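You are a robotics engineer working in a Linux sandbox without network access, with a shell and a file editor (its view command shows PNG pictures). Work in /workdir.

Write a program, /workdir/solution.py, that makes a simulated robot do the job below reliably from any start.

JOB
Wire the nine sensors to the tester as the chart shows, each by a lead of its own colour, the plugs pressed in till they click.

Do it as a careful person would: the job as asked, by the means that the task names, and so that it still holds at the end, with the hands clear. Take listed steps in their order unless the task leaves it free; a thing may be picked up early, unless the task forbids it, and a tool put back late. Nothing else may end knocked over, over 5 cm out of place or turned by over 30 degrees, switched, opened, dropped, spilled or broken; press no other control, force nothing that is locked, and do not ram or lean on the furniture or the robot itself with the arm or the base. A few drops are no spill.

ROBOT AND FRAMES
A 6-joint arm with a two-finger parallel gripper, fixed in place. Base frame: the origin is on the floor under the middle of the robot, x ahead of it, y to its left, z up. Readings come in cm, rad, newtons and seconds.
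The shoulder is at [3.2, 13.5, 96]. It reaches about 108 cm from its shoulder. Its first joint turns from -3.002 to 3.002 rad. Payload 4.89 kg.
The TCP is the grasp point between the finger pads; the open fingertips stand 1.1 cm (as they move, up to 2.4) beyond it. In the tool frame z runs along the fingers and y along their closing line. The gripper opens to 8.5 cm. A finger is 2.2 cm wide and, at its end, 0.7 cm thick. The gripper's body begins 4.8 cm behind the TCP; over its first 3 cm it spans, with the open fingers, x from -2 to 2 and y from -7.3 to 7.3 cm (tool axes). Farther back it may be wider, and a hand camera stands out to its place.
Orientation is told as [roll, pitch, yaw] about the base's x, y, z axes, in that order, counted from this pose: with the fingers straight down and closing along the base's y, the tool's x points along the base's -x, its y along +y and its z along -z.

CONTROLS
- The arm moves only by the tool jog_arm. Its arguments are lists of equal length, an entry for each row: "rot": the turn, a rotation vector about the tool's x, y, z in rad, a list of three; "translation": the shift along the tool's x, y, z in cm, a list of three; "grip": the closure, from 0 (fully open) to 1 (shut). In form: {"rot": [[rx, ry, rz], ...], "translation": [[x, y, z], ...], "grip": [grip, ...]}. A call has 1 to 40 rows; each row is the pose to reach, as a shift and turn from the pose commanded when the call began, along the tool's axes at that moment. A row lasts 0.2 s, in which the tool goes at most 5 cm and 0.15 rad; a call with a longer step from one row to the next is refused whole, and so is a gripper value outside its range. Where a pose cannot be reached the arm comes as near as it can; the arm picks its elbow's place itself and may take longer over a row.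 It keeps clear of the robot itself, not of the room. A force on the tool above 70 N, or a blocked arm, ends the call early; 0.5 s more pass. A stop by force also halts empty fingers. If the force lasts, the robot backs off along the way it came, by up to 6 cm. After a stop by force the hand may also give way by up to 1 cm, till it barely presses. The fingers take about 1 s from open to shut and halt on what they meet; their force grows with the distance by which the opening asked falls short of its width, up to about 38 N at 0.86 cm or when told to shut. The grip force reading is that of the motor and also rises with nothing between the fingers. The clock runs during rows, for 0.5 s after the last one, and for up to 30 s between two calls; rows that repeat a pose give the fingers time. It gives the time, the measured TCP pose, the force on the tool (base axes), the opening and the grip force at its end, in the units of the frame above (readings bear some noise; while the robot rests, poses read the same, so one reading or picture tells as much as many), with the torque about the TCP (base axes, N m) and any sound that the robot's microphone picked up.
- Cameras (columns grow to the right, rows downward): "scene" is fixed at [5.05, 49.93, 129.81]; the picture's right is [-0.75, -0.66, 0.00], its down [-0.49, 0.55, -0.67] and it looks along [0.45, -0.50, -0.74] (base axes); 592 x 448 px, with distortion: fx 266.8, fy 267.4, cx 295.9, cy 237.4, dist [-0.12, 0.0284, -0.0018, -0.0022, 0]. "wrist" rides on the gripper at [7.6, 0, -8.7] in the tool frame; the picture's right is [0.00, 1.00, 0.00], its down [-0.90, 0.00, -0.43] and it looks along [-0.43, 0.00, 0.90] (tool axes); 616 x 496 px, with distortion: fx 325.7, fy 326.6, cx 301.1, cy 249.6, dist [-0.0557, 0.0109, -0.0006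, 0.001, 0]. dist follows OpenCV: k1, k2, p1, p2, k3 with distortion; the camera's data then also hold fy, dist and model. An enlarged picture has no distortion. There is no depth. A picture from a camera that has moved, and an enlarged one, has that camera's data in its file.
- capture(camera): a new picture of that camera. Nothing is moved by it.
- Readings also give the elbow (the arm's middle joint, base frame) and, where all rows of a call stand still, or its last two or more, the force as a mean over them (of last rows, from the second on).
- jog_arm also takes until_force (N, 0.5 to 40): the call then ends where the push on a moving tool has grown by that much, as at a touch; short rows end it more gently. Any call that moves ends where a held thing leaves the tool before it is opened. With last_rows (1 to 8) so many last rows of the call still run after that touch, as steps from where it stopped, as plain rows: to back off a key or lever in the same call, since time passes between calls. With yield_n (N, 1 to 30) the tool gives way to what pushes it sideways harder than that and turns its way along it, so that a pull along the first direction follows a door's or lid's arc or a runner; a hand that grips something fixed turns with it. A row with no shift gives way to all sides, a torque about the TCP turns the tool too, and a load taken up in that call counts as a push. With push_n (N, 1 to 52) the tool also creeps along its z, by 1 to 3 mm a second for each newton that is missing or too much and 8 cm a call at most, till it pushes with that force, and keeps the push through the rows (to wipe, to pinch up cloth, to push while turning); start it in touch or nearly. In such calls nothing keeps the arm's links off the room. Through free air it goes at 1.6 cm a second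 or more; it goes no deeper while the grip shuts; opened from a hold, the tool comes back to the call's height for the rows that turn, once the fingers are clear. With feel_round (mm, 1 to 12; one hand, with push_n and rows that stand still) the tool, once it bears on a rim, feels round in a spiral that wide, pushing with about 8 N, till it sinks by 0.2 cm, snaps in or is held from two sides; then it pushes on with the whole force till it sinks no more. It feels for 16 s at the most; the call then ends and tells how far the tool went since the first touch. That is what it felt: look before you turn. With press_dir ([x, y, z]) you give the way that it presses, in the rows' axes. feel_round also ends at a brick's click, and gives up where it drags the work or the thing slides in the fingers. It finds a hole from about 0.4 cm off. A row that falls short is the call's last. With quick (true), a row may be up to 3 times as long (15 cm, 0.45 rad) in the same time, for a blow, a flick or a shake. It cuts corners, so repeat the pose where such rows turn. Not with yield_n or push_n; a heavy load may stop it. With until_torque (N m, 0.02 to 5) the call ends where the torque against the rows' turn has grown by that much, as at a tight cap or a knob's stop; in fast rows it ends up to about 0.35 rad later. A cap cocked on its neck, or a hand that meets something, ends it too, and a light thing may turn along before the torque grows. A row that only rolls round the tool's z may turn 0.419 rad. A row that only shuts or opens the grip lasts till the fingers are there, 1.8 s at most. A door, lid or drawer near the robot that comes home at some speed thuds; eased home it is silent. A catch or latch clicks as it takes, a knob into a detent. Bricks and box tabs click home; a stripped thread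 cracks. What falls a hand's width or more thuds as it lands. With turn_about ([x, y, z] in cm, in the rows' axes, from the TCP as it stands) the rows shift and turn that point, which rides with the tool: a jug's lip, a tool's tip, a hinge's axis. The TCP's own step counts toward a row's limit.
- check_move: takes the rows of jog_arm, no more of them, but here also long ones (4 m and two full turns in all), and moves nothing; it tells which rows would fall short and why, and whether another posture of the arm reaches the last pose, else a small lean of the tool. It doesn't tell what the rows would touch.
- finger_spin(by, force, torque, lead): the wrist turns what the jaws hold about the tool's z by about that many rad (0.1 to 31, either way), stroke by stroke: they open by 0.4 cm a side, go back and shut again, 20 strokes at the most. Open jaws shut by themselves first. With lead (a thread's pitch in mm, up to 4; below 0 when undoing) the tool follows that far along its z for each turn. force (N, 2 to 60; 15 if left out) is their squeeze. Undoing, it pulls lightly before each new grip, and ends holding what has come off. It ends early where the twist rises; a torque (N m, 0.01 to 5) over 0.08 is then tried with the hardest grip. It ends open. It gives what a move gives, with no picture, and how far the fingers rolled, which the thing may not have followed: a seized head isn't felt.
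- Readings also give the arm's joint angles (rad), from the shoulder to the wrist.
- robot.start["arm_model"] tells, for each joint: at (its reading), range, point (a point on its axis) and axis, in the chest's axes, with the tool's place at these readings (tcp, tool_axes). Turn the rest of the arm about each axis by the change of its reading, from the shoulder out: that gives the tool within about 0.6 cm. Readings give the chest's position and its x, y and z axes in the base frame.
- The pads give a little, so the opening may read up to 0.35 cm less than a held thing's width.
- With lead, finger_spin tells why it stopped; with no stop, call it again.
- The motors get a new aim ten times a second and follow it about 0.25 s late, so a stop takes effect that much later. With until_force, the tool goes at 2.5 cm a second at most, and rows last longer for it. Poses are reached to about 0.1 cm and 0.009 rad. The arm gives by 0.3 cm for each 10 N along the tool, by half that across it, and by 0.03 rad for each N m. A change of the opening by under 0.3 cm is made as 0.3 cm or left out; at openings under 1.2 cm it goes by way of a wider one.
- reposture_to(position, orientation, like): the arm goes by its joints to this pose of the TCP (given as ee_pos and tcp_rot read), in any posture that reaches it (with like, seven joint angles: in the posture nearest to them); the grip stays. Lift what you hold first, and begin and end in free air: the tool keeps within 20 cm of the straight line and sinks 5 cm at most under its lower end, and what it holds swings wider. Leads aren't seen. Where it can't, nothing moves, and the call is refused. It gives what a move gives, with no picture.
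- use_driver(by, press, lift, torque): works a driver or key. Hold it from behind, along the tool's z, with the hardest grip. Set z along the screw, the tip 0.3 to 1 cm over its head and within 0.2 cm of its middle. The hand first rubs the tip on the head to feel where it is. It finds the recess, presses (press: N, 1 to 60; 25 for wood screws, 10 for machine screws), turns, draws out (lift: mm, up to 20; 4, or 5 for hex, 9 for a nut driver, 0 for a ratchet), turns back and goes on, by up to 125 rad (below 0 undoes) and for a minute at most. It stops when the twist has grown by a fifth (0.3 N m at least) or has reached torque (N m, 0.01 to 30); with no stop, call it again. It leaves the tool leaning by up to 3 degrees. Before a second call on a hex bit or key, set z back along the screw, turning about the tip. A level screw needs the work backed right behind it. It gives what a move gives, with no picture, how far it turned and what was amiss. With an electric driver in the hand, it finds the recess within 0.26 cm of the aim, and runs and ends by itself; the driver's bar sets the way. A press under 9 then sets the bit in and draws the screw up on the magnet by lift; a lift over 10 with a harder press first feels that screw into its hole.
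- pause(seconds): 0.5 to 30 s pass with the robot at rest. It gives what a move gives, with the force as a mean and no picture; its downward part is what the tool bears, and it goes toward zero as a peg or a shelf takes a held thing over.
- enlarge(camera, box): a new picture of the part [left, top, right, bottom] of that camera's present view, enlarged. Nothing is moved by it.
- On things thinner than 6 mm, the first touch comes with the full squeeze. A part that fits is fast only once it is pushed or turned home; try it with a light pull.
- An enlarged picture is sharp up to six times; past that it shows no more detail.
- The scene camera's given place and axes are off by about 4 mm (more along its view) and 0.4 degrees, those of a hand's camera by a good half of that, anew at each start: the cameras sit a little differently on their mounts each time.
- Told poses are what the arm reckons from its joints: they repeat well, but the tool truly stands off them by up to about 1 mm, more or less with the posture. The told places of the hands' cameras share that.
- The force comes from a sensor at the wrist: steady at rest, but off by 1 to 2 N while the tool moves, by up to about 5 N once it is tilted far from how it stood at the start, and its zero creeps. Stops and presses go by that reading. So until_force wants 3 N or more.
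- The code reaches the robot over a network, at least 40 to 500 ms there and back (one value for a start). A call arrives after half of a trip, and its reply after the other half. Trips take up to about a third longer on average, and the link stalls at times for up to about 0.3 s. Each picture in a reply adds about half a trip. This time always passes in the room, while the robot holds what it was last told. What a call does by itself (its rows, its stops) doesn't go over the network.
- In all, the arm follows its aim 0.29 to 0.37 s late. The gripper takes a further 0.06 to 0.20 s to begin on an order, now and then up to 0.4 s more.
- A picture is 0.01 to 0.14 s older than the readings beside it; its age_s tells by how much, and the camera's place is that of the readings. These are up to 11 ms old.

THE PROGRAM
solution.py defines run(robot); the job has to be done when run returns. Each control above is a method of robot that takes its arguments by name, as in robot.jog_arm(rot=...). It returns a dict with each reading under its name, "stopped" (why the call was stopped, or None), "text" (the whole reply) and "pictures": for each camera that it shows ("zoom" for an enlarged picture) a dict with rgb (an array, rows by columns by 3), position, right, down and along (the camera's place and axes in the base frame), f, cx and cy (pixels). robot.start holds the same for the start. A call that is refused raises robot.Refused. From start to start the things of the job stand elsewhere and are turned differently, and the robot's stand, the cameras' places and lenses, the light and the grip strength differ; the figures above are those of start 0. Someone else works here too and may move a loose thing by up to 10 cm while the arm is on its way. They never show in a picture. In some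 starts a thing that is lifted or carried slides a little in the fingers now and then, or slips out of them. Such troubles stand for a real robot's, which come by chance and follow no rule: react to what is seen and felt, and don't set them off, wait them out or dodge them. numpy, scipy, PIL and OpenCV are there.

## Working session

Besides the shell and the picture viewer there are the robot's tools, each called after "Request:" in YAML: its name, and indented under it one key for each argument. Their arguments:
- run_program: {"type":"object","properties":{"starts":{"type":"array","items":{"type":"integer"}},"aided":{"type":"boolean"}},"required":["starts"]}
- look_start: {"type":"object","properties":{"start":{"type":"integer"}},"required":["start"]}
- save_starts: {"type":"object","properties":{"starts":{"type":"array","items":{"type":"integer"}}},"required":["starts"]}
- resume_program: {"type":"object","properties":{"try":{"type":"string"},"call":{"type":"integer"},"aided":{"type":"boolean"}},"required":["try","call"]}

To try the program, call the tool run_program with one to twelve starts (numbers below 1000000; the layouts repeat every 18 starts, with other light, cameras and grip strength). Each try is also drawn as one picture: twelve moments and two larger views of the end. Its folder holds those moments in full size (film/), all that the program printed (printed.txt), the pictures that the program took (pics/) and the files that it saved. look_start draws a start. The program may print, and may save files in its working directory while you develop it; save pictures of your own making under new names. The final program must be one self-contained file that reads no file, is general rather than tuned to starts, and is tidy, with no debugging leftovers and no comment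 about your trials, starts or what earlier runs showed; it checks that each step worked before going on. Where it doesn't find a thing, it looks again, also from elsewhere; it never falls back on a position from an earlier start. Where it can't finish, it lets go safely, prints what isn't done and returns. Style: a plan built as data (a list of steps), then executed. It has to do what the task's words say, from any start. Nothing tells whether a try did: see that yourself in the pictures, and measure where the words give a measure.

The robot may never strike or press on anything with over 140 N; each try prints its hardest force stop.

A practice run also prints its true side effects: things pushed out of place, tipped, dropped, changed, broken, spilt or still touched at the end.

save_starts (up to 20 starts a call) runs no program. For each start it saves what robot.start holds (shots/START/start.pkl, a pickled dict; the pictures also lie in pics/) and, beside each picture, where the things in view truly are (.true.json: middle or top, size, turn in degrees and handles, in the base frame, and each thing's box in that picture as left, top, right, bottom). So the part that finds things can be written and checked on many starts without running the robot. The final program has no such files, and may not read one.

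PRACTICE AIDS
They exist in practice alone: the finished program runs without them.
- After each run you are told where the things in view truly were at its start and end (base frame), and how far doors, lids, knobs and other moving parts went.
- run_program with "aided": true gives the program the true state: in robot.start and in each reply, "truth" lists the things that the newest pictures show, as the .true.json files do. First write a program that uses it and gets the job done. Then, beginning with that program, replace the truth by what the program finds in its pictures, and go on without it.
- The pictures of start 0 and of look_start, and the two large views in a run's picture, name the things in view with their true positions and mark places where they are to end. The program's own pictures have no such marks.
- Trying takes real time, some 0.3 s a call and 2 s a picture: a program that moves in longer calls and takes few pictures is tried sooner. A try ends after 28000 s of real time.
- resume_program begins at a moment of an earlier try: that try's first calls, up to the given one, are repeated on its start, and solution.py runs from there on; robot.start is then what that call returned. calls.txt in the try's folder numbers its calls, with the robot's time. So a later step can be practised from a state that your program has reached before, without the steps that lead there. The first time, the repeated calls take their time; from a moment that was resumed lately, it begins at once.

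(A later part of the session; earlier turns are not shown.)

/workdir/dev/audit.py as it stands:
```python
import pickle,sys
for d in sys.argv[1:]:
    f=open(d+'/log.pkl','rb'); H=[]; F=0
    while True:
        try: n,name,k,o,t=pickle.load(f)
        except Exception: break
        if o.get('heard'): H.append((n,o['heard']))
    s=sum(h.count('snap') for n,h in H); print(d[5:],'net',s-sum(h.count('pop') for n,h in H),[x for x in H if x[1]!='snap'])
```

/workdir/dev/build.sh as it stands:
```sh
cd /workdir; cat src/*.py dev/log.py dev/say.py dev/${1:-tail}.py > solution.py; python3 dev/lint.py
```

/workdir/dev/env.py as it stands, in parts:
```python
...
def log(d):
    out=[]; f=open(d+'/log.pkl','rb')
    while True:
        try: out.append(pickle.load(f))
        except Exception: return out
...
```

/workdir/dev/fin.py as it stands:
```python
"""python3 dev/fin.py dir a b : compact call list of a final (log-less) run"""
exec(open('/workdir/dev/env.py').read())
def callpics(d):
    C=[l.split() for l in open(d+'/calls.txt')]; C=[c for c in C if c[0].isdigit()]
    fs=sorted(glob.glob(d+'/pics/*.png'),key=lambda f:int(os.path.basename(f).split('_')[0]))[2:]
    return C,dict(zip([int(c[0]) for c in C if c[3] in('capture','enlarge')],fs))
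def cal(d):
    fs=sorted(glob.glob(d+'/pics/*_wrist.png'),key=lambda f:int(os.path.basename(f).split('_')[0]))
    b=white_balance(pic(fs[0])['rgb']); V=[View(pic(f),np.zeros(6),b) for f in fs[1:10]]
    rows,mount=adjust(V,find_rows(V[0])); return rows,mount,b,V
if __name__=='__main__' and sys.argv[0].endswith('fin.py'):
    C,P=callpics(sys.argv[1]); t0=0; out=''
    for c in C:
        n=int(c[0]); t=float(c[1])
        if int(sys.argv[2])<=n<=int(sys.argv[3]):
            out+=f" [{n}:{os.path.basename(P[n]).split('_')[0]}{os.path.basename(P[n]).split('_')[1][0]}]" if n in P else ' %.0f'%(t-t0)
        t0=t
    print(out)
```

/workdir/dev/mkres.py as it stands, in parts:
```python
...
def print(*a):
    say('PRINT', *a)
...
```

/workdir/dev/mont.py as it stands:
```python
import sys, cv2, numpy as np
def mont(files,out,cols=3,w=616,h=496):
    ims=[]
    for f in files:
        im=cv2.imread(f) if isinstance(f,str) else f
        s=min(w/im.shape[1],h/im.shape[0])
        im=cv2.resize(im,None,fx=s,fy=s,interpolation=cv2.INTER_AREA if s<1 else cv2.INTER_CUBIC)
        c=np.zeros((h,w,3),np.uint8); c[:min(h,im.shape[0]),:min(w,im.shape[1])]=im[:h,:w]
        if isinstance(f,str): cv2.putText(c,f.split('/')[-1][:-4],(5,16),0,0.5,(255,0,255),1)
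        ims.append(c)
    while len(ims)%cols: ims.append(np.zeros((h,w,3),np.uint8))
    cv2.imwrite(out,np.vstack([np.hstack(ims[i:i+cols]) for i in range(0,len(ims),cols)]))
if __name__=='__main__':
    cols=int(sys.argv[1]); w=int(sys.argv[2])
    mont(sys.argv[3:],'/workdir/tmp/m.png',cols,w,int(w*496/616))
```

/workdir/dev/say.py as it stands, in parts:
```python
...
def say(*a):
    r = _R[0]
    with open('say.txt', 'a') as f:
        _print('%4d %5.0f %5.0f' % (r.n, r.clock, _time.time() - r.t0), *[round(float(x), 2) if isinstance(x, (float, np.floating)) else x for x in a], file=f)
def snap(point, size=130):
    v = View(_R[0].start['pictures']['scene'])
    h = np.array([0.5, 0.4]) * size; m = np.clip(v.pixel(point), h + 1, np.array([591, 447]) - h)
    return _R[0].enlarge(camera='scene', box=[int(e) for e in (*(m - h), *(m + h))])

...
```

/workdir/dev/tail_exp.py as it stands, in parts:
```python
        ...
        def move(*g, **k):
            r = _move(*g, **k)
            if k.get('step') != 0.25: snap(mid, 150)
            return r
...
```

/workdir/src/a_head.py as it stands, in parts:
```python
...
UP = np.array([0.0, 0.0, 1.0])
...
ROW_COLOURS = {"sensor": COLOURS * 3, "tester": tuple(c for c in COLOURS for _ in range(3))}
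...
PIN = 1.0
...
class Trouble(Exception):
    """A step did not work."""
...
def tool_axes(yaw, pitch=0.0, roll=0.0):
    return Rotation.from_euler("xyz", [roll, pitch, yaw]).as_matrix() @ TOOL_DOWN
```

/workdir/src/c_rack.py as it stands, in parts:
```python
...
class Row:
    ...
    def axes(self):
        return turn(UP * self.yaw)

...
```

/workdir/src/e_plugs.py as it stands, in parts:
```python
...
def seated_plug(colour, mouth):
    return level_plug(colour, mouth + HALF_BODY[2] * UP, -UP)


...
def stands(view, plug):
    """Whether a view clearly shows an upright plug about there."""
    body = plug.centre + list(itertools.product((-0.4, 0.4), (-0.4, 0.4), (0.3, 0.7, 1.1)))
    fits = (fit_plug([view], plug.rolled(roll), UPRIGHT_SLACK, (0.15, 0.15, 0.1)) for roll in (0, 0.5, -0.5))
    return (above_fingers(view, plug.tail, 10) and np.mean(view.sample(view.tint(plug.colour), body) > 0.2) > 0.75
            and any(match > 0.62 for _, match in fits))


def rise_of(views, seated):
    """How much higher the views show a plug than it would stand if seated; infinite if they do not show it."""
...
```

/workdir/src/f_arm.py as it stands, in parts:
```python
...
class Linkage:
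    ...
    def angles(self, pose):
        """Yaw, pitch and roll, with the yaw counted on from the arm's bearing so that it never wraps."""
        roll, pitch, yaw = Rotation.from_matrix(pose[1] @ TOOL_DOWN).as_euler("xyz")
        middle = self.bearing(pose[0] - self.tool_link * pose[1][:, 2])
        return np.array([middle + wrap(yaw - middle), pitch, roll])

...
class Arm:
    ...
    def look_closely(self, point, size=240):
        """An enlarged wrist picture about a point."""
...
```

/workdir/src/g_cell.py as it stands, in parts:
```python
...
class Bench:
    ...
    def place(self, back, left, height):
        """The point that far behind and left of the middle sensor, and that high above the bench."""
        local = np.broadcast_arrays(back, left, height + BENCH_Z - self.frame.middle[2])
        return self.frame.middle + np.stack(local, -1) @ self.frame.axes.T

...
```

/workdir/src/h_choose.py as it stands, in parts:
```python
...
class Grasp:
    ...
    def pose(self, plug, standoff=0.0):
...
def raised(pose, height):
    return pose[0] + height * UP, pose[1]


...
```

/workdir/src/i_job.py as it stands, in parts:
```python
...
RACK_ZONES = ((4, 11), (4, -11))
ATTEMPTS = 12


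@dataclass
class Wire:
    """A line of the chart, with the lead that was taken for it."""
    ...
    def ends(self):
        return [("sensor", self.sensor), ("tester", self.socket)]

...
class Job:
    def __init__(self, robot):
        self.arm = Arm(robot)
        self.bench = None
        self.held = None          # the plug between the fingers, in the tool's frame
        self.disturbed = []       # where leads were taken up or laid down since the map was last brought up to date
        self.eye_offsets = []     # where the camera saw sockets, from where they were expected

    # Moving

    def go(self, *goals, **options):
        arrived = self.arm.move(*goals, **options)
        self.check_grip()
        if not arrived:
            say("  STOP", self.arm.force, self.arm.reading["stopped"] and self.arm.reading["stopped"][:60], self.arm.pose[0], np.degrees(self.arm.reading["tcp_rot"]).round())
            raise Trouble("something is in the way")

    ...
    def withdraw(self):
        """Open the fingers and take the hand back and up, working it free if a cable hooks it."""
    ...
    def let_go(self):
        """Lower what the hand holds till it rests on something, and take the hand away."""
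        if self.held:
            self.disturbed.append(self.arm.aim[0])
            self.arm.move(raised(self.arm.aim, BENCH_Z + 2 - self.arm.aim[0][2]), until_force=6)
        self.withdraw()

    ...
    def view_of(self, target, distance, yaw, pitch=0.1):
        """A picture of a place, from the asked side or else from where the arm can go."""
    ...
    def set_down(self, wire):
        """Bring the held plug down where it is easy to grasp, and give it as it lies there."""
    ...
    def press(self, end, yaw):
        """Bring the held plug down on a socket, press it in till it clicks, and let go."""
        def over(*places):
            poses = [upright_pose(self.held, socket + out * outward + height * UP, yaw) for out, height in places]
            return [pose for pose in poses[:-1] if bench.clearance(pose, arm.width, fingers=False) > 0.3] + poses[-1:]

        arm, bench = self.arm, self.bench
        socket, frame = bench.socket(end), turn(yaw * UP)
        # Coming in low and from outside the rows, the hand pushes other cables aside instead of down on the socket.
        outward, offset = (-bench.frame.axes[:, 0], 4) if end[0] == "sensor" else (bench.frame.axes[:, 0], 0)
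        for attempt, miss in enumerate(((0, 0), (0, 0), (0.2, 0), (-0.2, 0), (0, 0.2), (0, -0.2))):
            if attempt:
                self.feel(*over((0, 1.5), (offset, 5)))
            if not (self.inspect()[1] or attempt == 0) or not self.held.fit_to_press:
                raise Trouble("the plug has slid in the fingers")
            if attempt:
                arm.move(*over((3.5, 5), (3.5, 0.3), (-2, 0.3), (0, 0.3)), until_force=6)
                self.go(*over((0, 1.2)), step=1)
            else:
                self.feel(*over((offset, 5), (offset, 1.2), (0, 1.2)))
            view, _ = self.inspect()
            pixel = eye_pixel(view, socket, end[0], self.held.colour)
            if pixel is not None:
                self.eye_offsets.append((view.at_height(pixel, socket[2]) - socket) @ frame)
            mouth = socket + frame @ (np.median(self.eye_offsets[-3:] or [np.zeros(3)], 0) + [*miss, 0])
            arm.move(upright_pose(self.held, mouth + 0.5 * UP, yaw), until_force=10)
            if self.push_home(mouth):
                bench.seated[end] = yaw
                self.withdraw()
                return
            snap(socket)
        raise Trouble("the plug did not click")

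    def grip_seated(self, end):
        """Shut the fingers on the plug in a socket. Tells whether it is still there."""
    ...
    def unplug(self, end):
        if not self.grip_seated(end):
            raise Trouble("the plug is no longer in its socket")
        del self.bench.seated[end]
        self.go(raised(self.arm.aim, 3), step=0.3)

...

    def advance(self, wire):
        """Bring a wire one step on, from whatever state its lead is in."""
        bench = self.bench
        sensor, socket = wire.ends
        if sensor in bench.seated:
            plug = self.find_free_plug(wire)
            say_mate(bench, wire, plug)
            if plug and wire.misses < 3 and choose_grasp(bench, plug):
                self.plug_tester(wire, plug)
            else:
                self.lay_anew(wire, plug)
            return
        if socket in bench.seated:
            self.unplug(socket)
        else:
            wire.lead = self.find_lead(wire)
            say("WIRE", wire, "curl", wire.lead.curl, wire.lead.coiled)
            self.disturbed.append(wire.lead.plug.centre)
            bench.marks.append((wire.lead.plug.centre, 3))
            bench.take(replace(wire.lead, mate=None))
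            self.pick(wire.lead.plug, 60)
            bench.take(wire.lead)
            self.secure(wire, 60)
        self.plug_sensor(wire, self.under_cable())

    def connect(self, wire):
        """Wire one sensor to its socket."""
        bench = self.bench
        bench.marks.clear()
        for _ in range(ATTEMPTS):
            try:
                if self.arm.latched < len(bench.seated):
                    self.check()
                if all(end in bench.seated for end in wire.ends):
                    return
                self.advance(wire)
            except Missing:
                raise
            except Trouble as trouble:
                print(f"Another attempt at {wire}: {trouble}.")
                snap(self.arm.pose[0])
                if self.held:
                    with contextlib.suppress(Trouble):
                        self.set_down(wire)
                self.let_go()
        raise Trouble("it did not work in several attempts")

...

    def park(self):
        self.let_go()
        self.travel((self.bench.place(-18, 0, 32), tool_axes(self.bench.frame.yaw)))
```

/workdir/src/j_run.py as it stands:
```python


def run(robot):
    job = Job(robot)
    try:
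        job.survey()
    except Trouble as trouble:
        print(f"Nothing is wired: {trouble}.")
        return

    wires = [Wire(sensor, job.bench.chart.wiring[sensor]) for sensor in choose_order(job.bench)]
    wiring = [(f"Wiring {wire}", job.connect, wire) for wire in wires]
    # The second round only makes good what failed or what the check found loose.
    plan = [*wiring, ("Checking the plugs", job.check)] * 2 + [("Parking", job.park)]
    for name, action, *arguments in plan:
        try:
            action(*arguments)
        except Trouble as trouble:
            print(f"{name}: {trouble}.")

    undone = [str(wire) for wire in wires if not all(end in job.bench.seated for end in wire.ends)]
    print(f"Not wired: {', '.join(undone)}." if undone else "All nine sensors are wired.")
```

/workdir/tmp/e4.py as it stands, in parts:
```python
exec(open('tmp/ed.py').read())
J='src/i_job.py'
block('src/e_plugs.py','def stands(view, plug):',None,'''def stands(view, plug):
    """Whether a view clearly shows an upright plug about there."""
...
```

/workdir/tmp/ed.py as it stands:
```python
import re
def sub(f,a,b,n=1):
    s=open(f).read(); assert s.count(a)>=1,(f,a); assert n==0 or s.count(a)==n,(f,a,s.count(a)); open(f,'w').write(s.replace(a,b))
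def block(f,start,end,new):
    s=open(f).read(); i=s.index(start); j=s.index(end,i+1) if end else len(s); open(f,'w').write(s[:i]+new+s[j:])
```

```bash
cd /workdir && cat > tmp/e5.py <<'EOF'
exec(open('tmp/ed.py').read())
J='src/i_job.py'
sub('src/e_plugs.py','any(match > 0.62 for _, match in fits)','any(match > 0.58 for _, match in fits)')
sub(J,'''ATTEMPTS = 12
''','''ATTEMPTS = 12
PROUD = 0.17      # a plug that stands this far above its seat is not home
''')
sub(J,'''        self.eye_offsets = []     # where the camera saw sockets, from where they were expected
''','''        self.eye_offsets = []     # where the camera saw sockets, from where they were expected
        self.proud = set()        # the sockets whose plugs were seen not to be home
        self.checked = False      # whether nothing was touched since the plugs were last looked at
''')
sub(J,'''        for attempt, miss in enumerate(((0, 0), (0, 0), (0.2, 0), (-0.2, 0), (0, 0.2), (0, -0.2))):
''','''        # In further attempts the pin first sweeps the socket's top clear of them.
        for attempt, miss in enumerate(((0, 0), (0, 0), (0.2, 0), (-0.2, 0), (0, 0.2), (0, -0.2)), end in self.proud):
''')
sub(J,'''                bench.seated[end] = yaw
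                self.withdraw()
''','''                bench.seated[end] = yaw
                self.proud.discard(end)
                self.withdraw()
''')
sub(J,'''    def advance(self, wire):
        """Bring a wire one step on, from whatever state its lead is in."""
        bench = self.bench
        sensor, socket = wire.ends
        if sensor in bench.seated:
''','''    def press_anew(self, end):
        """Lift a plug that is not home, which may be for a cable under it, and press it in again."""
        self.unplug(end)
        self.press(end, self.arm.linkage.angles(self.arm.aim)[0])

    def advance(self, wire):
        """Bring a wire one step on, from whatever state its lead is in."""
        bench = self.bench
        sensor, socket = wire.ends
        self.checked = False
        if sensor in bench.seated and socket in bench.seated:
            self.press_anew(sensor if sensor in self.proud else socket)
            return
        if sensor in bench.seated:
''')
block(J,'    def connect(self, wire):','    def park(self):','''    def is_wired(self, wire):
        return all(end in self.bench.seated and end not in self.proud for end in wire.ends)

    def connect(self, wire):
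        """Wire one sensor to its socket."""
        bench = self.bench
        bench.marks.clear()
        for _ in range(ATTEMPTS):
            try:
                if self.arm.latched < len(bench.seated):
                    self.check()
                if self.is_wired(wire):
                    return
                self.advance(wire)
            except Missing:
                raise
            except Trouble as trouble:
                print(f"Another attempt at {wire}: {trouble}.")
                snap(self.arm.pose[0])
                if self.held and wire.ends[1] not in bench.seated:
                    with contextlib.suppress(Trouble):
                        self.set_down(wire)
                self.let_go()
        raise Trouble("it did not work in several attempts")

    def check(self):
        """Measure from several sides whether each plug is home. Feel for the hidden ones, and push them.

        So are the others pushed, the highest first, while more were heard to come out than are known to have."""
        arm, bench = self.arm, self.bench
        if self.checked and arm.latched >= len(bench.seated):
            return
        views = [self.view_of(bench.place(5, left, 9), 30, bench.frame.yaw + swivel, pitch)
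                 for swivel, pitch, left in itertools.product((0.7, 0, -0.7), (-0.95, -0.5), (9, -9))]
        rises = {end: rise_of(views, seated_plug(ROW_COLOURS[end[0]][end[1]], bench.socket(end)))
                 for end in bench.seated}
        say("RISES", *(f"{k[0]}{i + 1}:{r:.2f}" for (k, i), r in sorted(rises.items()) if r > 0.08))
        self.proud, self.checked = {end for end, rise in rises.items() if PROUD < rise < np.inf}, True
        for end in sorted(rises, key=rises.get, reverse=True):
            if rises[end] == np.inf or arm.latched < len(bench.seated):
                say("RESEAT", end, arm.latched, len(bench.seated))
                with contextlib.suppress(Trouble):
                    if self.grip_seated(end):
                        self.go(raised(arm.aim, -1.2), arm.aim, step=0.25)
                self.withdraw()
        if arm.latched < len(bench.seated) and not self.proud:
            print("A plug was heard to come out, but was not found.")
        arm.latched = len(bench.seated)

''')
block('src/j_run.py','    # The second round','    for name, action','''    # The later rounds only make good what failed or what the check found loose.
    plan = [*wiring, ("Checking the plugs", job.check)] * 3 + [("Parking", job.park)]
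''')
sub('src/j_run.py','if not all(end in job.bench.seated for end in wire.ends)]','if not job.is_wired(wire)]')
EOF
python3 tmp/e5.py; cat > tmp/body3.py <<'EOF'
def body(job):
    b=job.bench; arm=job.arm
    S=(0,1,2,3,4,6,7)
    for s in S:
        b.seated[('sensor',s)]=-1.3; b.seated[('tester',b.chart.wiring[s])]=1.3
    arm.latched=14; job.proud={('sensor',2),('sensor',3)}
    for r in range(2):
        for s in (3,2): job.connect(Wire(s,b.chart.wiring[s]))
        job.check()
        job.view_of(b.place(0,5,9),28,b.frame.yaw,-0.2); arm.look_closely(b.place(1,6,8),160)
        job.view_of(b.place(0,5,9),24,b.frame.yaw,-1.0); arm.look_closely(b.place(0,6,8),160)
        if not job.proud: break
EOF
python3 dev/mkres.py keep/025_start119 119 tmp/body3.py && sh dev/build.sh tail_res
```

```text
(no output)
```

Request:
resume_program:
  try: "025_start119"
  call: 415
  aided: true

```text
start 119: the program ran to its end; ended at 1189 s after 43 calls; force stops 0; side effects: pt lead5 b is still touched; picture: runs/029_start119/film.png
truly, at the start (base frame, cm): red lead middle [65.0, 24.3, 74.4]; red plug middle [65.9, 14.9, 74.7], turned -153.0 degrees; red plug middle [69.5, 16.6, 74.7], turned -71.0 degrees; yellow lead middle [65.7, 32.5, 74.3]; yellow plug middle [66.9, 23.2, 74.7], turned 114.0 degrees; yellow plug middle [70.7, 24.5, 74.7], turned -24.0 degrees; blue lead middle [67.8, -40.8, 74.5]; blue plug middle [64.5, -32.0, 74.7], turned -90.0 degrees; blue plug middle [68.0, -31.3, 74.7], turned -79.0 degrees; red lead middle [74.0, 32.4, 74.3]; red plug middle [76.0, 23.2, 74.7], turned -67.0 degrees; red plug middle [79.6, 24.8, 74.7], turned -31.0 degrees; yellow lead middle [75.0, -11.3, 74.3]; yellow plug middle [69.9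, -3.8, 74.7], turned -101.0 degrees; yellow plug middle [73.3, -1.7, 74.7], turned 94.0 degrees; blue lead middle [82.3, -41.0, 74.3]
truly, at the end (base frame, cm): red lead middle [86.9, -1.1, 86.5]; red plug middle [80.5, -9.0, 82.0], turned -105.0 degrees; red plug middle [91.0, 7.0, 82.4], turned -92.0 degrees; yellow lead middle [84.8, -5.1, 84.9]; yellow plug middle [80.5, -13.0, 82.0], turned -105.0 degrees; blue lead middle [76.2, 6.6, 77.6]; blue plug middle [68.7, -0.4, 74.8], turned 24.0 degrees; blue plug middle [67.6, 13.1, 75.0], turned 9.0 degrees; red lead middle [85.5, 16.1, 89.4]; red plug middle [80.6, 15.0, 82.1], turned -92.0 degrees; red plug middle [91.0, 11.0, 82.4], turned 90.0 degrees; yellow lead middle [85.2, 4.8, 83.0]; yellow plug middle [80.6, 11.0, 82.1], turned -73.0 degrees; yellow plug middle [91.0, 3.0, 82.4], turned 9.0 degrees; blue lead middle [82.6, -1.8, 85.6]; blue plug middle [77.6, 5.1, 78.8], turned -56.0 degrees
```

```bash
cd /workdir; d=$(ls -d runs/*_start119 | tail -1); cp -r $d keep/; python3 dev/brief.py $d; python3 dev/audit.py $d; python3 - <<EOF
exec(open('dev/env.py').read())
mont(sorted(glob.glob('$d/pics/*zoom.png'))[:12],'tmp/a.png',4,420,336)
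EOF
```

```text
== runs/029_start119 h57 -.6 -.8 H10 S(w0.6 z0.3 F31)* h44 !<31>slid_in_the_fingers. R R R
!! File "solution.py", line 1209, in choose_lane
!! File "solution.py", line 991, in without
!! AttributeError: 'NoneType' object has no attribute 'cable'  end ['43', '1189', '281']
029_start119 net -2 [(5, 'pop'), (29, 'pop'), (43, 'pop')]
```

View /workdir/tmp/a.png

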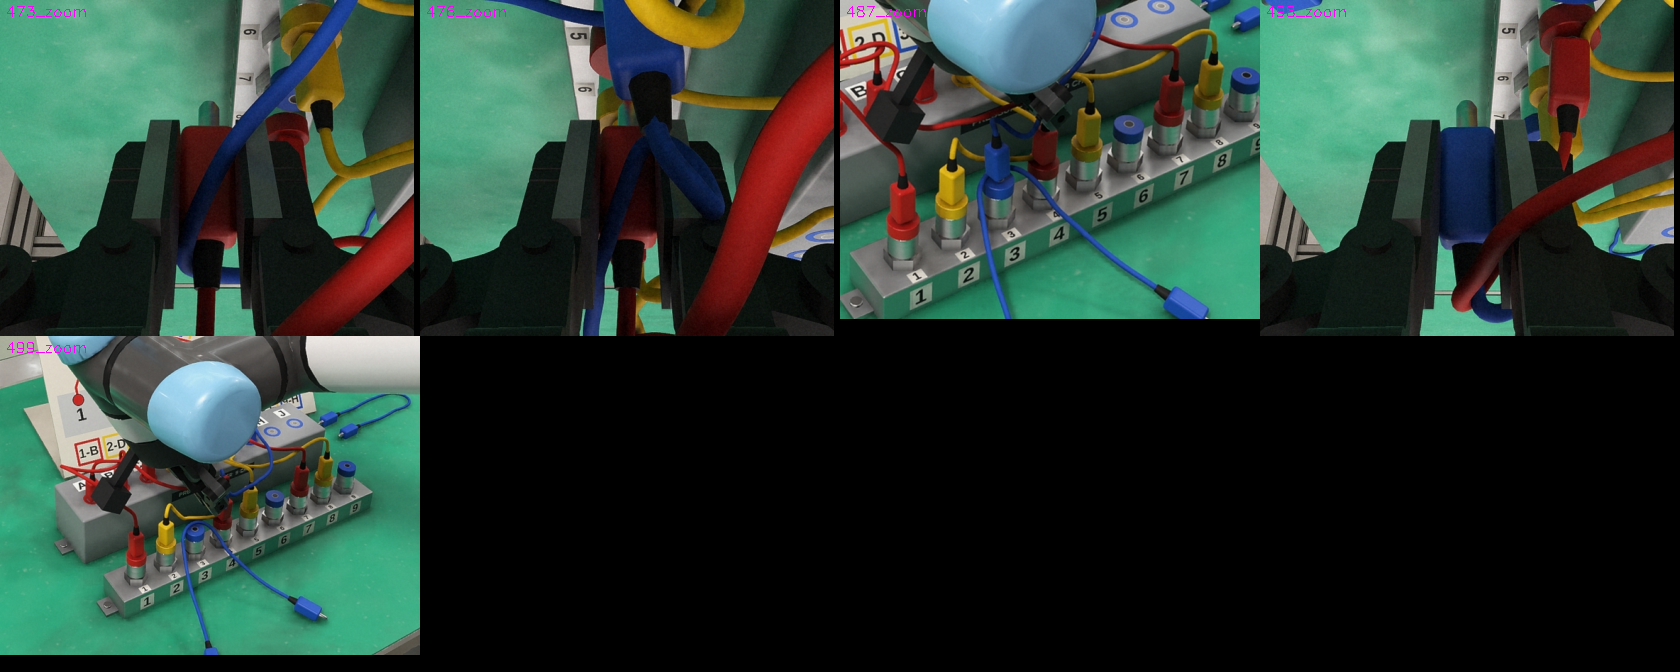

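```bash
cd /workdir && cat > tmp/body4.py <<'EOF'
def body(job):
    b=job.bench; arm=job.arm
    S=(0,1,2,3,4,6,7)
    for s in S:
        b.seated[('sensor',s)]=-1.3; b.seated[('tester',b.chart.wiring[s])]=1.3
    arm.latched=14
    back,left,_=b.frame.axes.T
    for s,rise in ((3,0.27),(2,0.35)):
        end=('sensor',s); sock=b.socket(end)
        snap(sock,60)
        job.grip_seated(end); home=raised(arm.aim,-rise)
        at=lambda x,y,h=0.25: (home[0]+x*back+y*left+(PIN+h)*UP,home[1])
        arm.move(at(0,0,1.0),step=0.3); arm.move(at(0,0),step=0.3)
        snap(sock,60)
        arm.move(at(4.5,0),step=1,until_force=6); say('SWEEP',arm.pose[0]-home[0],arm.force)
        snap(sock,60)
        arm.move(at(0,0),step=1,until_force=6); say('BACK',arm.pose[0]-home[0],arm.force)
        snap(sock,60)
        for h in (0.6,0.3,0,-0.3,-0.6,-0.9,-1.2):
            arm.move(raised(home,h),step=0.25); say('PUSH',s+1,h,arm.pose[0]-home[0],arm.force,arm.reading.get('heard'))
            if arm.reading.get('heard'): break
        arm.move(arm.pose); job.withdraw()
        snap(sock,60)
    job.view_of(b.place(0,5,9),28,b.frame.yaw,-0.2); arm.look_closely(b.place(1,6,8),160)
    job.view_of(b.place(0,5,9),24,b.frame.yaw,-1.0); arm.look_closely(b.place(0,6,8),160)
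EOF
python3 dev/mkres.py keep/025_start119 119 tmp/body4.py && sh dev/build.sh tail_res
```

```text
(no output)
```

Request:
resume_program:
  try: "025_start119"
  call: 415
  aided: true

```text
start 119: the program ran to its end; ended at 1181 s after 59 calls; force stops 0; side effects: none; picture: runs/030_start119/film.png
truly, at the start (base frame, cm): red lead middle [65.0, 24.3, 74.4]; red plug middle [65.9, 14.9, 74.7], turned -153.0 degrees; red plug middle [69.5, 16.6, 74.7], turned -71.0 degrees; yellow lead middle [65.7, 32.5, 74.3]; yellow plug middle [66.9, 23.2, 74.7], turned 114.0 degrees; yellow plug middle [70.7, 24.5, 74.7], turned -24.0 degrees; blue lead middle [67.8, -40.8, 74.5]; blue plug middle [64.5, -32.0, 74.7], turned -90.0 degrees; blue plug middle [68.0, -31.3, 74.7], turned -79.0 degrees; red lead middle [74.0, 32.4, 74.3]; red plug middle [76.0, 23.2, 74.7], turned -67.0 degrees; red plug middle [79.6, 24.8, 74.7], turned -31.0 degrees; yellow lead middle [75.0, -11.3, 74.3]; yellow plug middle [69.9, -3.8, 74.7], turned -101.0 degrees; yellow plug middle [73.3, -1.7, 74.7], turned 94.0 degrees; blue lead middle [82.3, -41.0, 74.3]
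truly, at the end (base frame, cm): red lead middle [86.8, -1.1, 86.6]; red plug middle [80.5, -9.0, 82.0], turned -105.0 degrees; red plug middle [91.0, 7.0, 82.4], turned -93.0 degrees; yellow lead middle [84.8, -5.1, 84.9]; yellow plug middle [80.5, -13.0, 82.0], turned -105.0 degrees; yellow plug middle [91.0, -1.0, 82.4], turned -177.0 degrees; blue lead middle [75.6, 7.4, 77.6]; blue plug middle [67.8, -0.2, 75.1], turned -8.0 degrees; blue plug middle [67.4, 13.3, 74.8], turned -18.0 degrees; red lead middle [83.8, 15.4, 89.3]; red plug middle [80.4, 14.9, 82.1], turned -90.0 degrees; red plug middle [90.9, 11.0, 82.5], turned 90.0 degrees; yellow lead middle [86.0, 7.1, 81.8]; yellow plug middle [80.5, 11.1, 82.1], turned -76.0 degrees; yellow plug middle [91.0, 3.0, 82.4], turned 9.0 degrees; blue lead middle [85.0, -0.8, 88.0]
```

```bash
cd /workdir; d=$(ls -d runs/*_start119 | tail -1); cp -r $d keep/; cut -c18-100 $d/say.txt; python3 dev/audit.py $d; python3 - <<EOF
exec(open('dev/env.py').read())
f=sorted(glob.glob('$d/pics/*zoom.png'))
mont(f[:5]+f[10:11]+f[5:10]+f[11:],'tmp/a.png',6,320,256)
EOF
```

```text
SWEEP [ 4.51 -0.01  1.29] [0.1 1.5 0.7]
BACK [ 0.03 -0.    1.23] [2.6 1.6 0.5]
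PUSH 4 0.6 [0.07 0.01 0.75] [2.1 1.6 4.6] None
PUSH 4 0.3 [0.06 0.02 0.75] [ 1.6  3.4 10.8] None
PUSH 4 0 [-0.01  0.08  0.42] [1.9 4.  9. ] None
PUSH 4 -0.3 [0.02 0.08 0.28] [ 1.3  3.3 12.7] None
PUSH 4 -0.6 [ 0.    0.1  -0.01] [ 0.7  3.6 13. ] snap
  RETREAT stop 0 0 [ 3.   0.5 -1.7]
  RETREAT stop 0 0 [ 3.3  0.5 -1.9]
  RETREAT stop 3 0 [ 3.5 -0.4 -2.9]
  RETREAT stop 0 3 [ 1.7  0.9 -0.4]
  RETREAT stop 0 -3 [ 3.3 -0.9  1.8]
  RETREAT stop -3 0 [ 2.2  1.2 -1.3]
  RETREAT stop 6 0 [ 3.5 -0.2 -1.8]
  RETREAT stop -6 0 [ 2.4  1.4 -0.8]
SWEEP [3.53 0.05 1.24] [1.2 1.8 0.6]
BACK [ 0.1  -0.05  1.34] [ 4.1 -0.1  1.2]
PUSH 3 0.6 [0.06 0.12 1.07] [2.8 1.3 9.5] None
PUSH 3 0.3 [0.14 0.2  0.99] [ 2.   3.9 13.7] None
PUSH 3 0 [0.15 0.22 0.96] [ 3.3  2.1 19.4] None
PUSH 3 -0.3 [0.18 0.23 0.93] [ 3.7  3.3 23.4] None
PUSH 3 -0.6 [0.22 0.24 0.88] [ 2.6  3.9 28.1] None
PUSH 3 -0.9 [0.21 0.22 0.79] [ 1.4  3.6 32.7] None
PUSH 3 -1.2 [0.27 0.38 0.53] [ 2.9  5.5 34.5] None
030_start119 net -1 [(6, 'pop'), (35, 'pop')]
```

View /workdir/tmp/a.png

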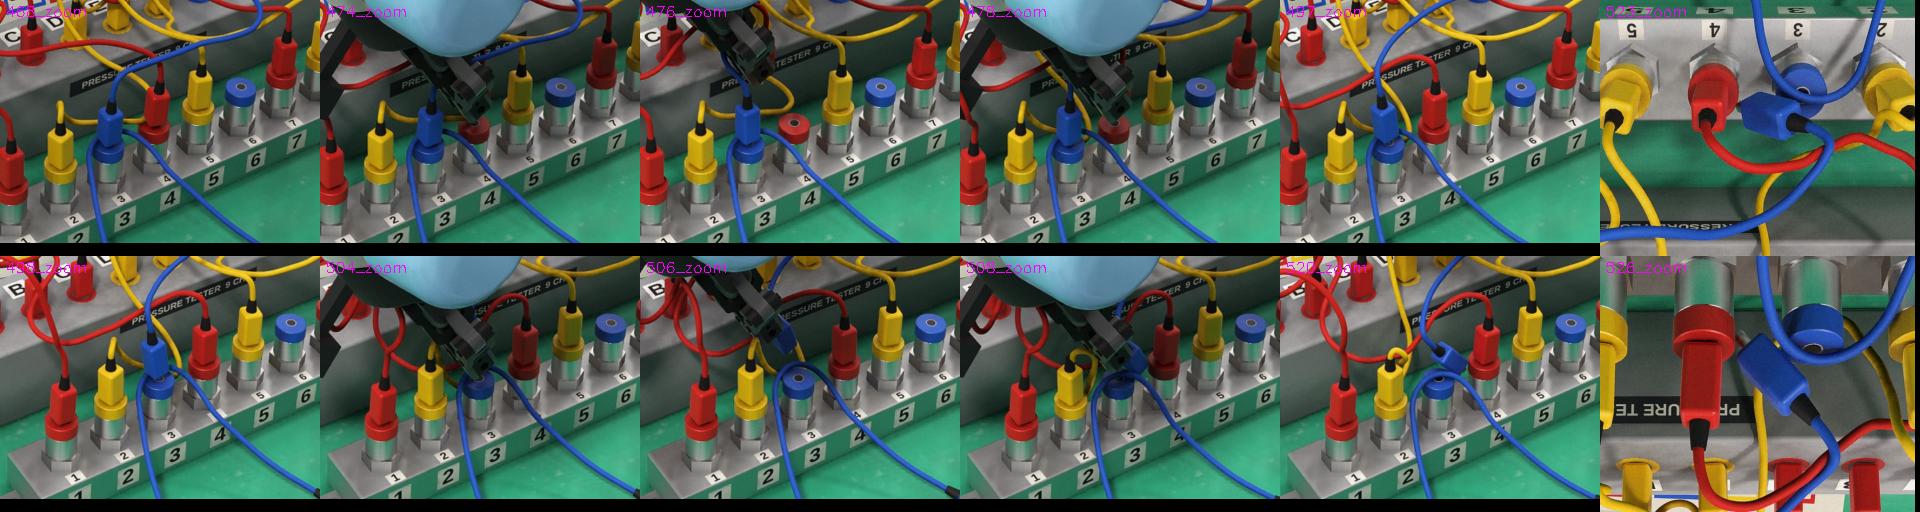

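```bash
cd /workdir && cat > tmp/s1.py <<'EOF'
exec(open('dev/env.py').read())
R=[]
for d in sorted(glob.glob('runs/01[6-9]_start*')+glob.glob('runs/02[0-4]_start*')):
    if not os.path.exists(d+'/log.pkl'): continue
    L=log(d)
    for i,(n,name,k,o,t) in enumerate(L[:-3]):
        if name=='jog_arm' and 'snap' in str(o.get('heard')):
            o2=L[i+1][3]
            kind=k.get('until_force')
            # later true rise
            rise=np.nan
            for m,nm,kk,oo,tt in L[i+2:i+40]:
                if nm in('capture','enlarge'):
                    c=[th['centre'] for th in oo.get('truth') or [] if 'plug' in th['name'] and np.linalg.norm(np.array(th['centre'])-(np.array(o['ee_pos'])+tool_axes(*o['tcp_rot'][::-1])@[-.5,0,2.3]))<(1.2 if kind else 2.8)]
                    if c: rise=c[0][2]; break
            if kind and 'ee_pos' in o2: R.append((d[5:],n,kind,o['ft_force'][2],o2['ee_pos'][2]-o['ee_pos'][2],o2['ft_force'][2]-L[i+2][3]['ft_force'][2],rise))
            else: R.append((d[5:],n,0,o['ft_force'][2],np.nan,np.nan,rise))
A=np.array([r[2:] for r in R],float)
for kind in (10,35,0):
    a=A[A[:,0]==kind]; print(kind,len(a),'F',np.percentile(a[:,1],[1,50,99]),'dz',np.nanpercentile(a[:,2],[1,50,90,99]) if kind else '','dF',np.nanpercentile(a[:,3],[1,50,90,99]) if kind else '',np.unique(a[:,4],return_counts=True))
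for r in R:
    if r[4]>0.06 or r[5]>3.5 or r[6] in (82.2,82.3) or r[6]>82.55: print(r[:3],np.round(r[3:],2))
EOF
python3 tmp/s1.py 2>&1 | cut -c1-260 | head -50; python3 dev/fin.py keep/025_start119 225 335
```

```text
Traceback (most recent call last):
  File "/workdir/tmp/s1.py", line 16, in <module>
    if kind and 'ee_pos' in o2: R.append((d[5:],n,kind,o['ft_force'][2],o2['ee_pos'][2]-o['ee_pos'][2],o2['ft_force'][2]-L[i+2][3]['ft_force'][2],rise))
                                                                                                                         ~~~~~~~~~^^^^^^^^^^^^
KeyError: 'ft_force'
 [225:263z] 2 1 2 [229:267z] 19 3 5 5 2 2 1 1 [238:277z] 2 2 2 1 [243:282z] 2 2 1 [247:286z] 2 2 6 1 2 6 4 [255:295w] 3 [257:297w] 6 3 [260:300z] 2 2 2 [264:304z] 8 5 3 5 [269:310z] 6 [271:312z] 1 2 2 1 2 3 6 4 [280:322w] 4 [282:324w] 4 [284:326w] 5 3 [287:329z] 2 2 2 [291:333z] 5 4 8 [295:338z] 6 [297:340z] 1 3 2 1 1 2 1 6 3 [307:350w] 2 [309:352w] 6 3 [312:356z] 2 1 2 [316:360z] 8 7 8 5 [321:365z] 6 [323:367z] 1 2 2 1 1 2 6 4 [332:377w] 3 [334:379w] 4
```

```bash
cd /workdir && sed -i "s/if kind and 'ee_pos' in o2:/if kind and 'ee_pos' in o2 and 'ee_pos' in L[i+2][3]:/" tmp/s1.py && python3 tmp/s1.py 2>&1 | cut -c1-330 | head -50
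```

```text
10 47 F [-9.92  8.   11.54] dz [-0.03  0.    0.03  0.08] dF [-8.92 -1.7   3.14  3.52] (array([82. , 82.1, 82.2, 82.3, 82.4, 82.5, 82.6,  nan]), array([ 1,  8,  5,  1,  1,  7,  6, 18]))
35 526 F [16.15 23.6  31.03] dz [-0.01  0.01  0.02  0.09] dF [-8.4  -0.4   2.1   3.33] (array([82. , 82.1, 82.2, 82.3, 82.4, 82.5, 82.6,  nan]), array([148,  19,   5,   1, 136,   7,   3, 207]))
0 28 F [ 1.41 28.25 44.13] dz  dF  (array([82. , 82.1, 82.4, 82.5,  nan]), array([4, 8, 2, 5, 9]))
('016_start10', 185, 35) [29.    0.08  2.4  82.2 ]
('016_start10', 624, 35) [28.6   0.15  3.5    nan]
('016_start17', 161, 10) [ 9.1  0.   3.1 82.2]
('016_start17', 313, 10) [ 8.8  0.   3.3 82.2]
('016_start17', 615, 35) [ 3.3   0.02  3.4  82.2 ]
('016_start9', 103, 35) [24.2   0.05 -1.9  82.2 ]
('016_start9', 529, 35) [26.1  0.3  5.5  nan]
('016_start9', 611, 35) [25.4   0.15  0.9    nan]
('018_start1', 136, 10) [ 8.1  0.  -2.3 82.2]
('018_start16', 203, 35) [27.9  0.  -3.6 82.6]
('018_start16', 261, 10) [-6.3   0.06 -8.4  82.6 ]
('018_start16', 365, 35) [27.6   0.09 -0.7    nan]
('018_start2', 60, 10) [-7.9   0.09 -9.1  82.6 ]
('018_start7', 331, 10) [-5.2   0.05 -8.7  82.3 ]
('018_start9', 116, 35) [25.8  0.  -1.4 82.6]
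('019_start2', 62, 10) [-8.2   0.02 -8.2  82.6 ]
('019_start7', 34, 10) [-6.6   0.02 -6.7  82.2 ]
('019_start7', 306, 10) [ 8.7  -0.01  3.7    nan]
('020_start0', 602, 35) [21.1  0.   2.4 82.2]
('020_start0', 656, 35) [21.4   0.16  3.6  82.3 ]
('020_start5', 374, 10) [-4.6   0.01 -6.3  82.2 ]
('021_start5', 111, 10) [-9.   0.  -7.9 82.6]
('021_start7', 60, 10) [-4.8   0.02 -6.7  82.6 ]
('022_start20', 35, 35) [34.2  0.   3.8 82. ]
('022_start22', 268, 10) [ 0.5  0.   2.6 82.6]
('022_start26', 303, 35) [33.6   0.01  6.     nan]
('022_start30', 494, 35) [26.6   0.01 -0.5  82.6 ]
('022_start33', 369, 35) [28.6   0.12  1.6  82.2 ]
```

```bash
cd /workdir && cat > tmp/s2.py <<'EOF'
exec(open('dev/env.py').read())
for d,n0 in (('016_start10',185),('016_start17',161),('016_start9',103),('018_start1',136),('018_start16',203),('018_start16',261),('018_start2',60),('018_start7',331),('018_start9',116),('019_start2',62),('020_start0',602),('020_start0',656),('021_start5',111),('021_start7',60),('022_start22',268),('022_start30',494),('022_start33',369)):
    L=log('runs/'+d); o=L[n0][3]; p=np.array(o['ee_pos'])+tool_axes(*o['tcp_rot'][::-1])@[-.5,0,2.3]
    out=[];last=None
    for n,name,k,oo,t in L[n0:]:
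        if name in('capture','enlarge'):
            for th in oo.get('truth') or []:
                if 'plug' in th['name'] and np.linalg.norm(np.array(th['centre'])-p)<1.2:
                    c=(th['centre'][2],th.get('tilt',0))
                    if last is None or c[0]!=last[0]: out.append((n,*c))
                    last=c; nl=n
    print(d,n0,[(round(x[3]['ee_pos'][2]-o['ee_pos'][2],2),round(x[3]['ft_force'][2]),x[3].get('heard') or '') for x in L[n0-1:n0+3]],out[:5],nl)
EOF
python3 tmp/s2.py | tr -d "'" | cut -c1-230
```

```text
016_start10 185 [(0.39, 0, ), (0.0, 29, snap), (0.08, 2, ), (-0.02, -1, )] [(191, 82.2, 3), (225, 82.0, 0)] 673
016_start17 161 [(1.47, 0, ), (0.0, 9, snap), (0.0, 4, ), (0.0, 1, )] [(167, 82.2, 1), (200, 82.1, 1), (319, 82.2, 1)] 763
016_start9 103 [(0.47, 1, ), (0.0, 24, snap), (0.05, 0, ), (0.08, 2, )] [(109, 82.2, 4), (144, 82.1, 3)] 720
018_start1 136 [(1.38, 0, ), (0.0, 8, snap), (0.0, -3, ), (0.09, -1, )] [(142, 82.2, 0)] 521
018_start16 203 [(0.49, -1, ), (0.0, 28, snap), (0.0, -4, ), (0.19, 0, )] [(216, 82.6, 4)] 545
018_start16 261 [(1.34, 0, ), (0.0, -6, snap), (0.06, -9, ), (0.07, 0, )] [(267, 82.6, 1)] 545
018_start2 60 [(1.48, -1, ), (0.0, -8, snap), (0.09, -10, ), (0.09, -1, )] [(66, 82.6, 1)] 866
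018_start7 331 [(1.44, 0, ), (0.0, -5, snap), (0.05, -9, ), (0.1, 0, )] [(337, 82.3, 0), (522, 82.0, 0)] 1314
018_start9 116 [(0.46, 1, ), (0.0, 26, snap), (0.0, 0, ), (0.09, 1, )] [(122, 82.6, 4), (350, 82.7, 4)] 489
019_start2 62 [(1.37, -1, ), (0.0, -8, snap), (0.02, -9, ), (0.03, -1, )] [(68, 82.6, 0)] 1642
020_start0 602 [(0.38, -1, ), (0.0, 21, snap), (0.0, 0, ), (-0.04, -2, )] [(608, 82.2, 4), (662, 82.3, 4)] 682
020_start0 656 [(0.43, -2, ), (0.0, 21, snap), (0.16, 2, ), (0.16, -2, )] [(662, 82.3, 4)] 682
021_start5 111 [(1.29, -2, ), (0.0, -9, snap), (0.0, -10, ), (0.01, -2, )] [(117, 82.6, 0)] 497
021_start7 60 [(1.38, 0, ), (0.0, -5, snap), (0.02, -7, ), (0.03, 0, )] [(66, 82.6, 1)] 629
022_start22 268 [(1.4, 1, ), (0.0, 0, snap), (0.0, 4, ), (-0.1, 1, )] [(274, 82.6, 1)] 487
022_start30 494 [(0.42, 0, ), (0.0, 27, snap), (0.01, 1, ), (0.02, 2, )] [(500, 82.6, 4)] 563
022_start33 369 [(0.53, 1, ), (0.0, 29, snap), (0.12, 4, ), (0.17, 2, )] [(378, 82.2, 1)] 551
```

```bash
cd /workdir && cat > tmp/s3.py <<'EOF'
exec(open('dev/env.py').read())
import re
ODD={('016_start10',185),('016_start17',161),('016_start9',103),('018_start1',136),('018_start16',203),('018_start16',261),('018_start2',60),('018_start7',331),('018_start9',116),('019_start2',62),('020_start0',602),('020_start0',656),('021_start5',111),('021_start7',60),('022_start22',268),('022_start30',494),('022_start33',369)}
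for d in sorted(glob.glob('runs/02[0-2]_start*'))+['runs/018_start16','runs/018_start9','runs/016_start10','runs/016_start9']:
    out=d[5:]
    for l in open(d+'/say.txt'):
        w=l.split()
        if len(w)>4 and w[3]=='push' and '] True' in l:
            z=float(re.findall(r'\[([-\d\.e ]+)\]',l)[0].split()[2])
            out+=(' <%d>' if (d[5:],int(w[0])) in ODD else ' %d')%round(100*(z+1))
    print(out)
EOF
python3 tmp/s3.py | cut -c1-150
```

```text
020_start0 -9 -1 -9 -1 -8 -10 -3 -8 -1 -10 -4 <7> <1> -9 -7 -14 0 -9
020_start13 -7 -1 -2 4 -5 0 -11 -7 -5 -8 -4 -6 4 -8 2 -5 2 -6 2 -5 -3
020_start5 1 5 1 3 -7 6 -3 6 1 -2 12 4 9 3 8 3
020_start7 -4 0 -1 0 -4 -1 -5 -6 -5 -2 -3 -5 0 -4 -4 -9 -5 -7 -6 -6 0
021_start0 -8 -3 -10 -5 -9 -2 -8 -8 -8 -1 -5 -3 -7 -3 -7 -7 -10 -6
021_start13 -7 2 -9 -3 -1 0 -7 -2 -14 3 -2 1 -6 0 -6 -1 -6 0
021_start5 1 7 1 <21> 0 4 1 4 0 2 -1 14 0 5 3 6 -1 5
021_start7 -3 <17> -4 1 -6 -1 -5 -2 -6 -2 -24 -2 -3 4 -1 -9 4 -5 2
022_start20 -3 2 -4 -1 -3 -4 -4 2 -3 0 -7 -1 -5 -3 -5 0 -3 6
022_start22 -5 1 -6 -4 -6 -3 -4 1 -5 <10> -2 1 -5 -3 -3 -1 -5 4
022_start24 -8 2 -2 -1 -3 0 -4 2 -8 6 -9 -3 2 -4 -4 3 -4 14 -2 3
022_start26 -5 0 -7 6 -9 6 -7 3 -6 2 -6 4 -5 2 1 -16 -3
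022_start27 -8 -5 -7 -7 -1 -5 -7 -4 -5 -4 -8 -5 -5 -4 -9 -3 -5 1
022_start30 -8 3 -6 1 -3 -1 -7 -1 -4 4 -5 2 -3 -2 -4 -10 <0> -3 3
022_start33 -9 -6 -8 -3 -2 -4 -8 -5 -5 -4 -5 -2 <-4> -5 -6 -1 -8 -7
022_start34 -1 0 2 4 9 -3 -2 -1 -6 2 -3 3 -1 3 -7 13 -8 6
018_start16 -5 3 -3 1 -6 <4> -1 <12> -6 -1 -5 6 0 2 -5 1 -5 0
018_start9 -10 5 <4> -7 -10 -3 -2 -4 5 -4 -1 -6 -2 -5 -2 -11 -2
016_start10 -6 -4 -5 -2 -5 13 <5> -7 2 -10 -1 -8 -1 -9 -4 -7 0 3
016_start9 -12 -13 <-2> -9 -1 -8 -8 -6 -11 -6 -9 0 1 -7 -10 -6
```

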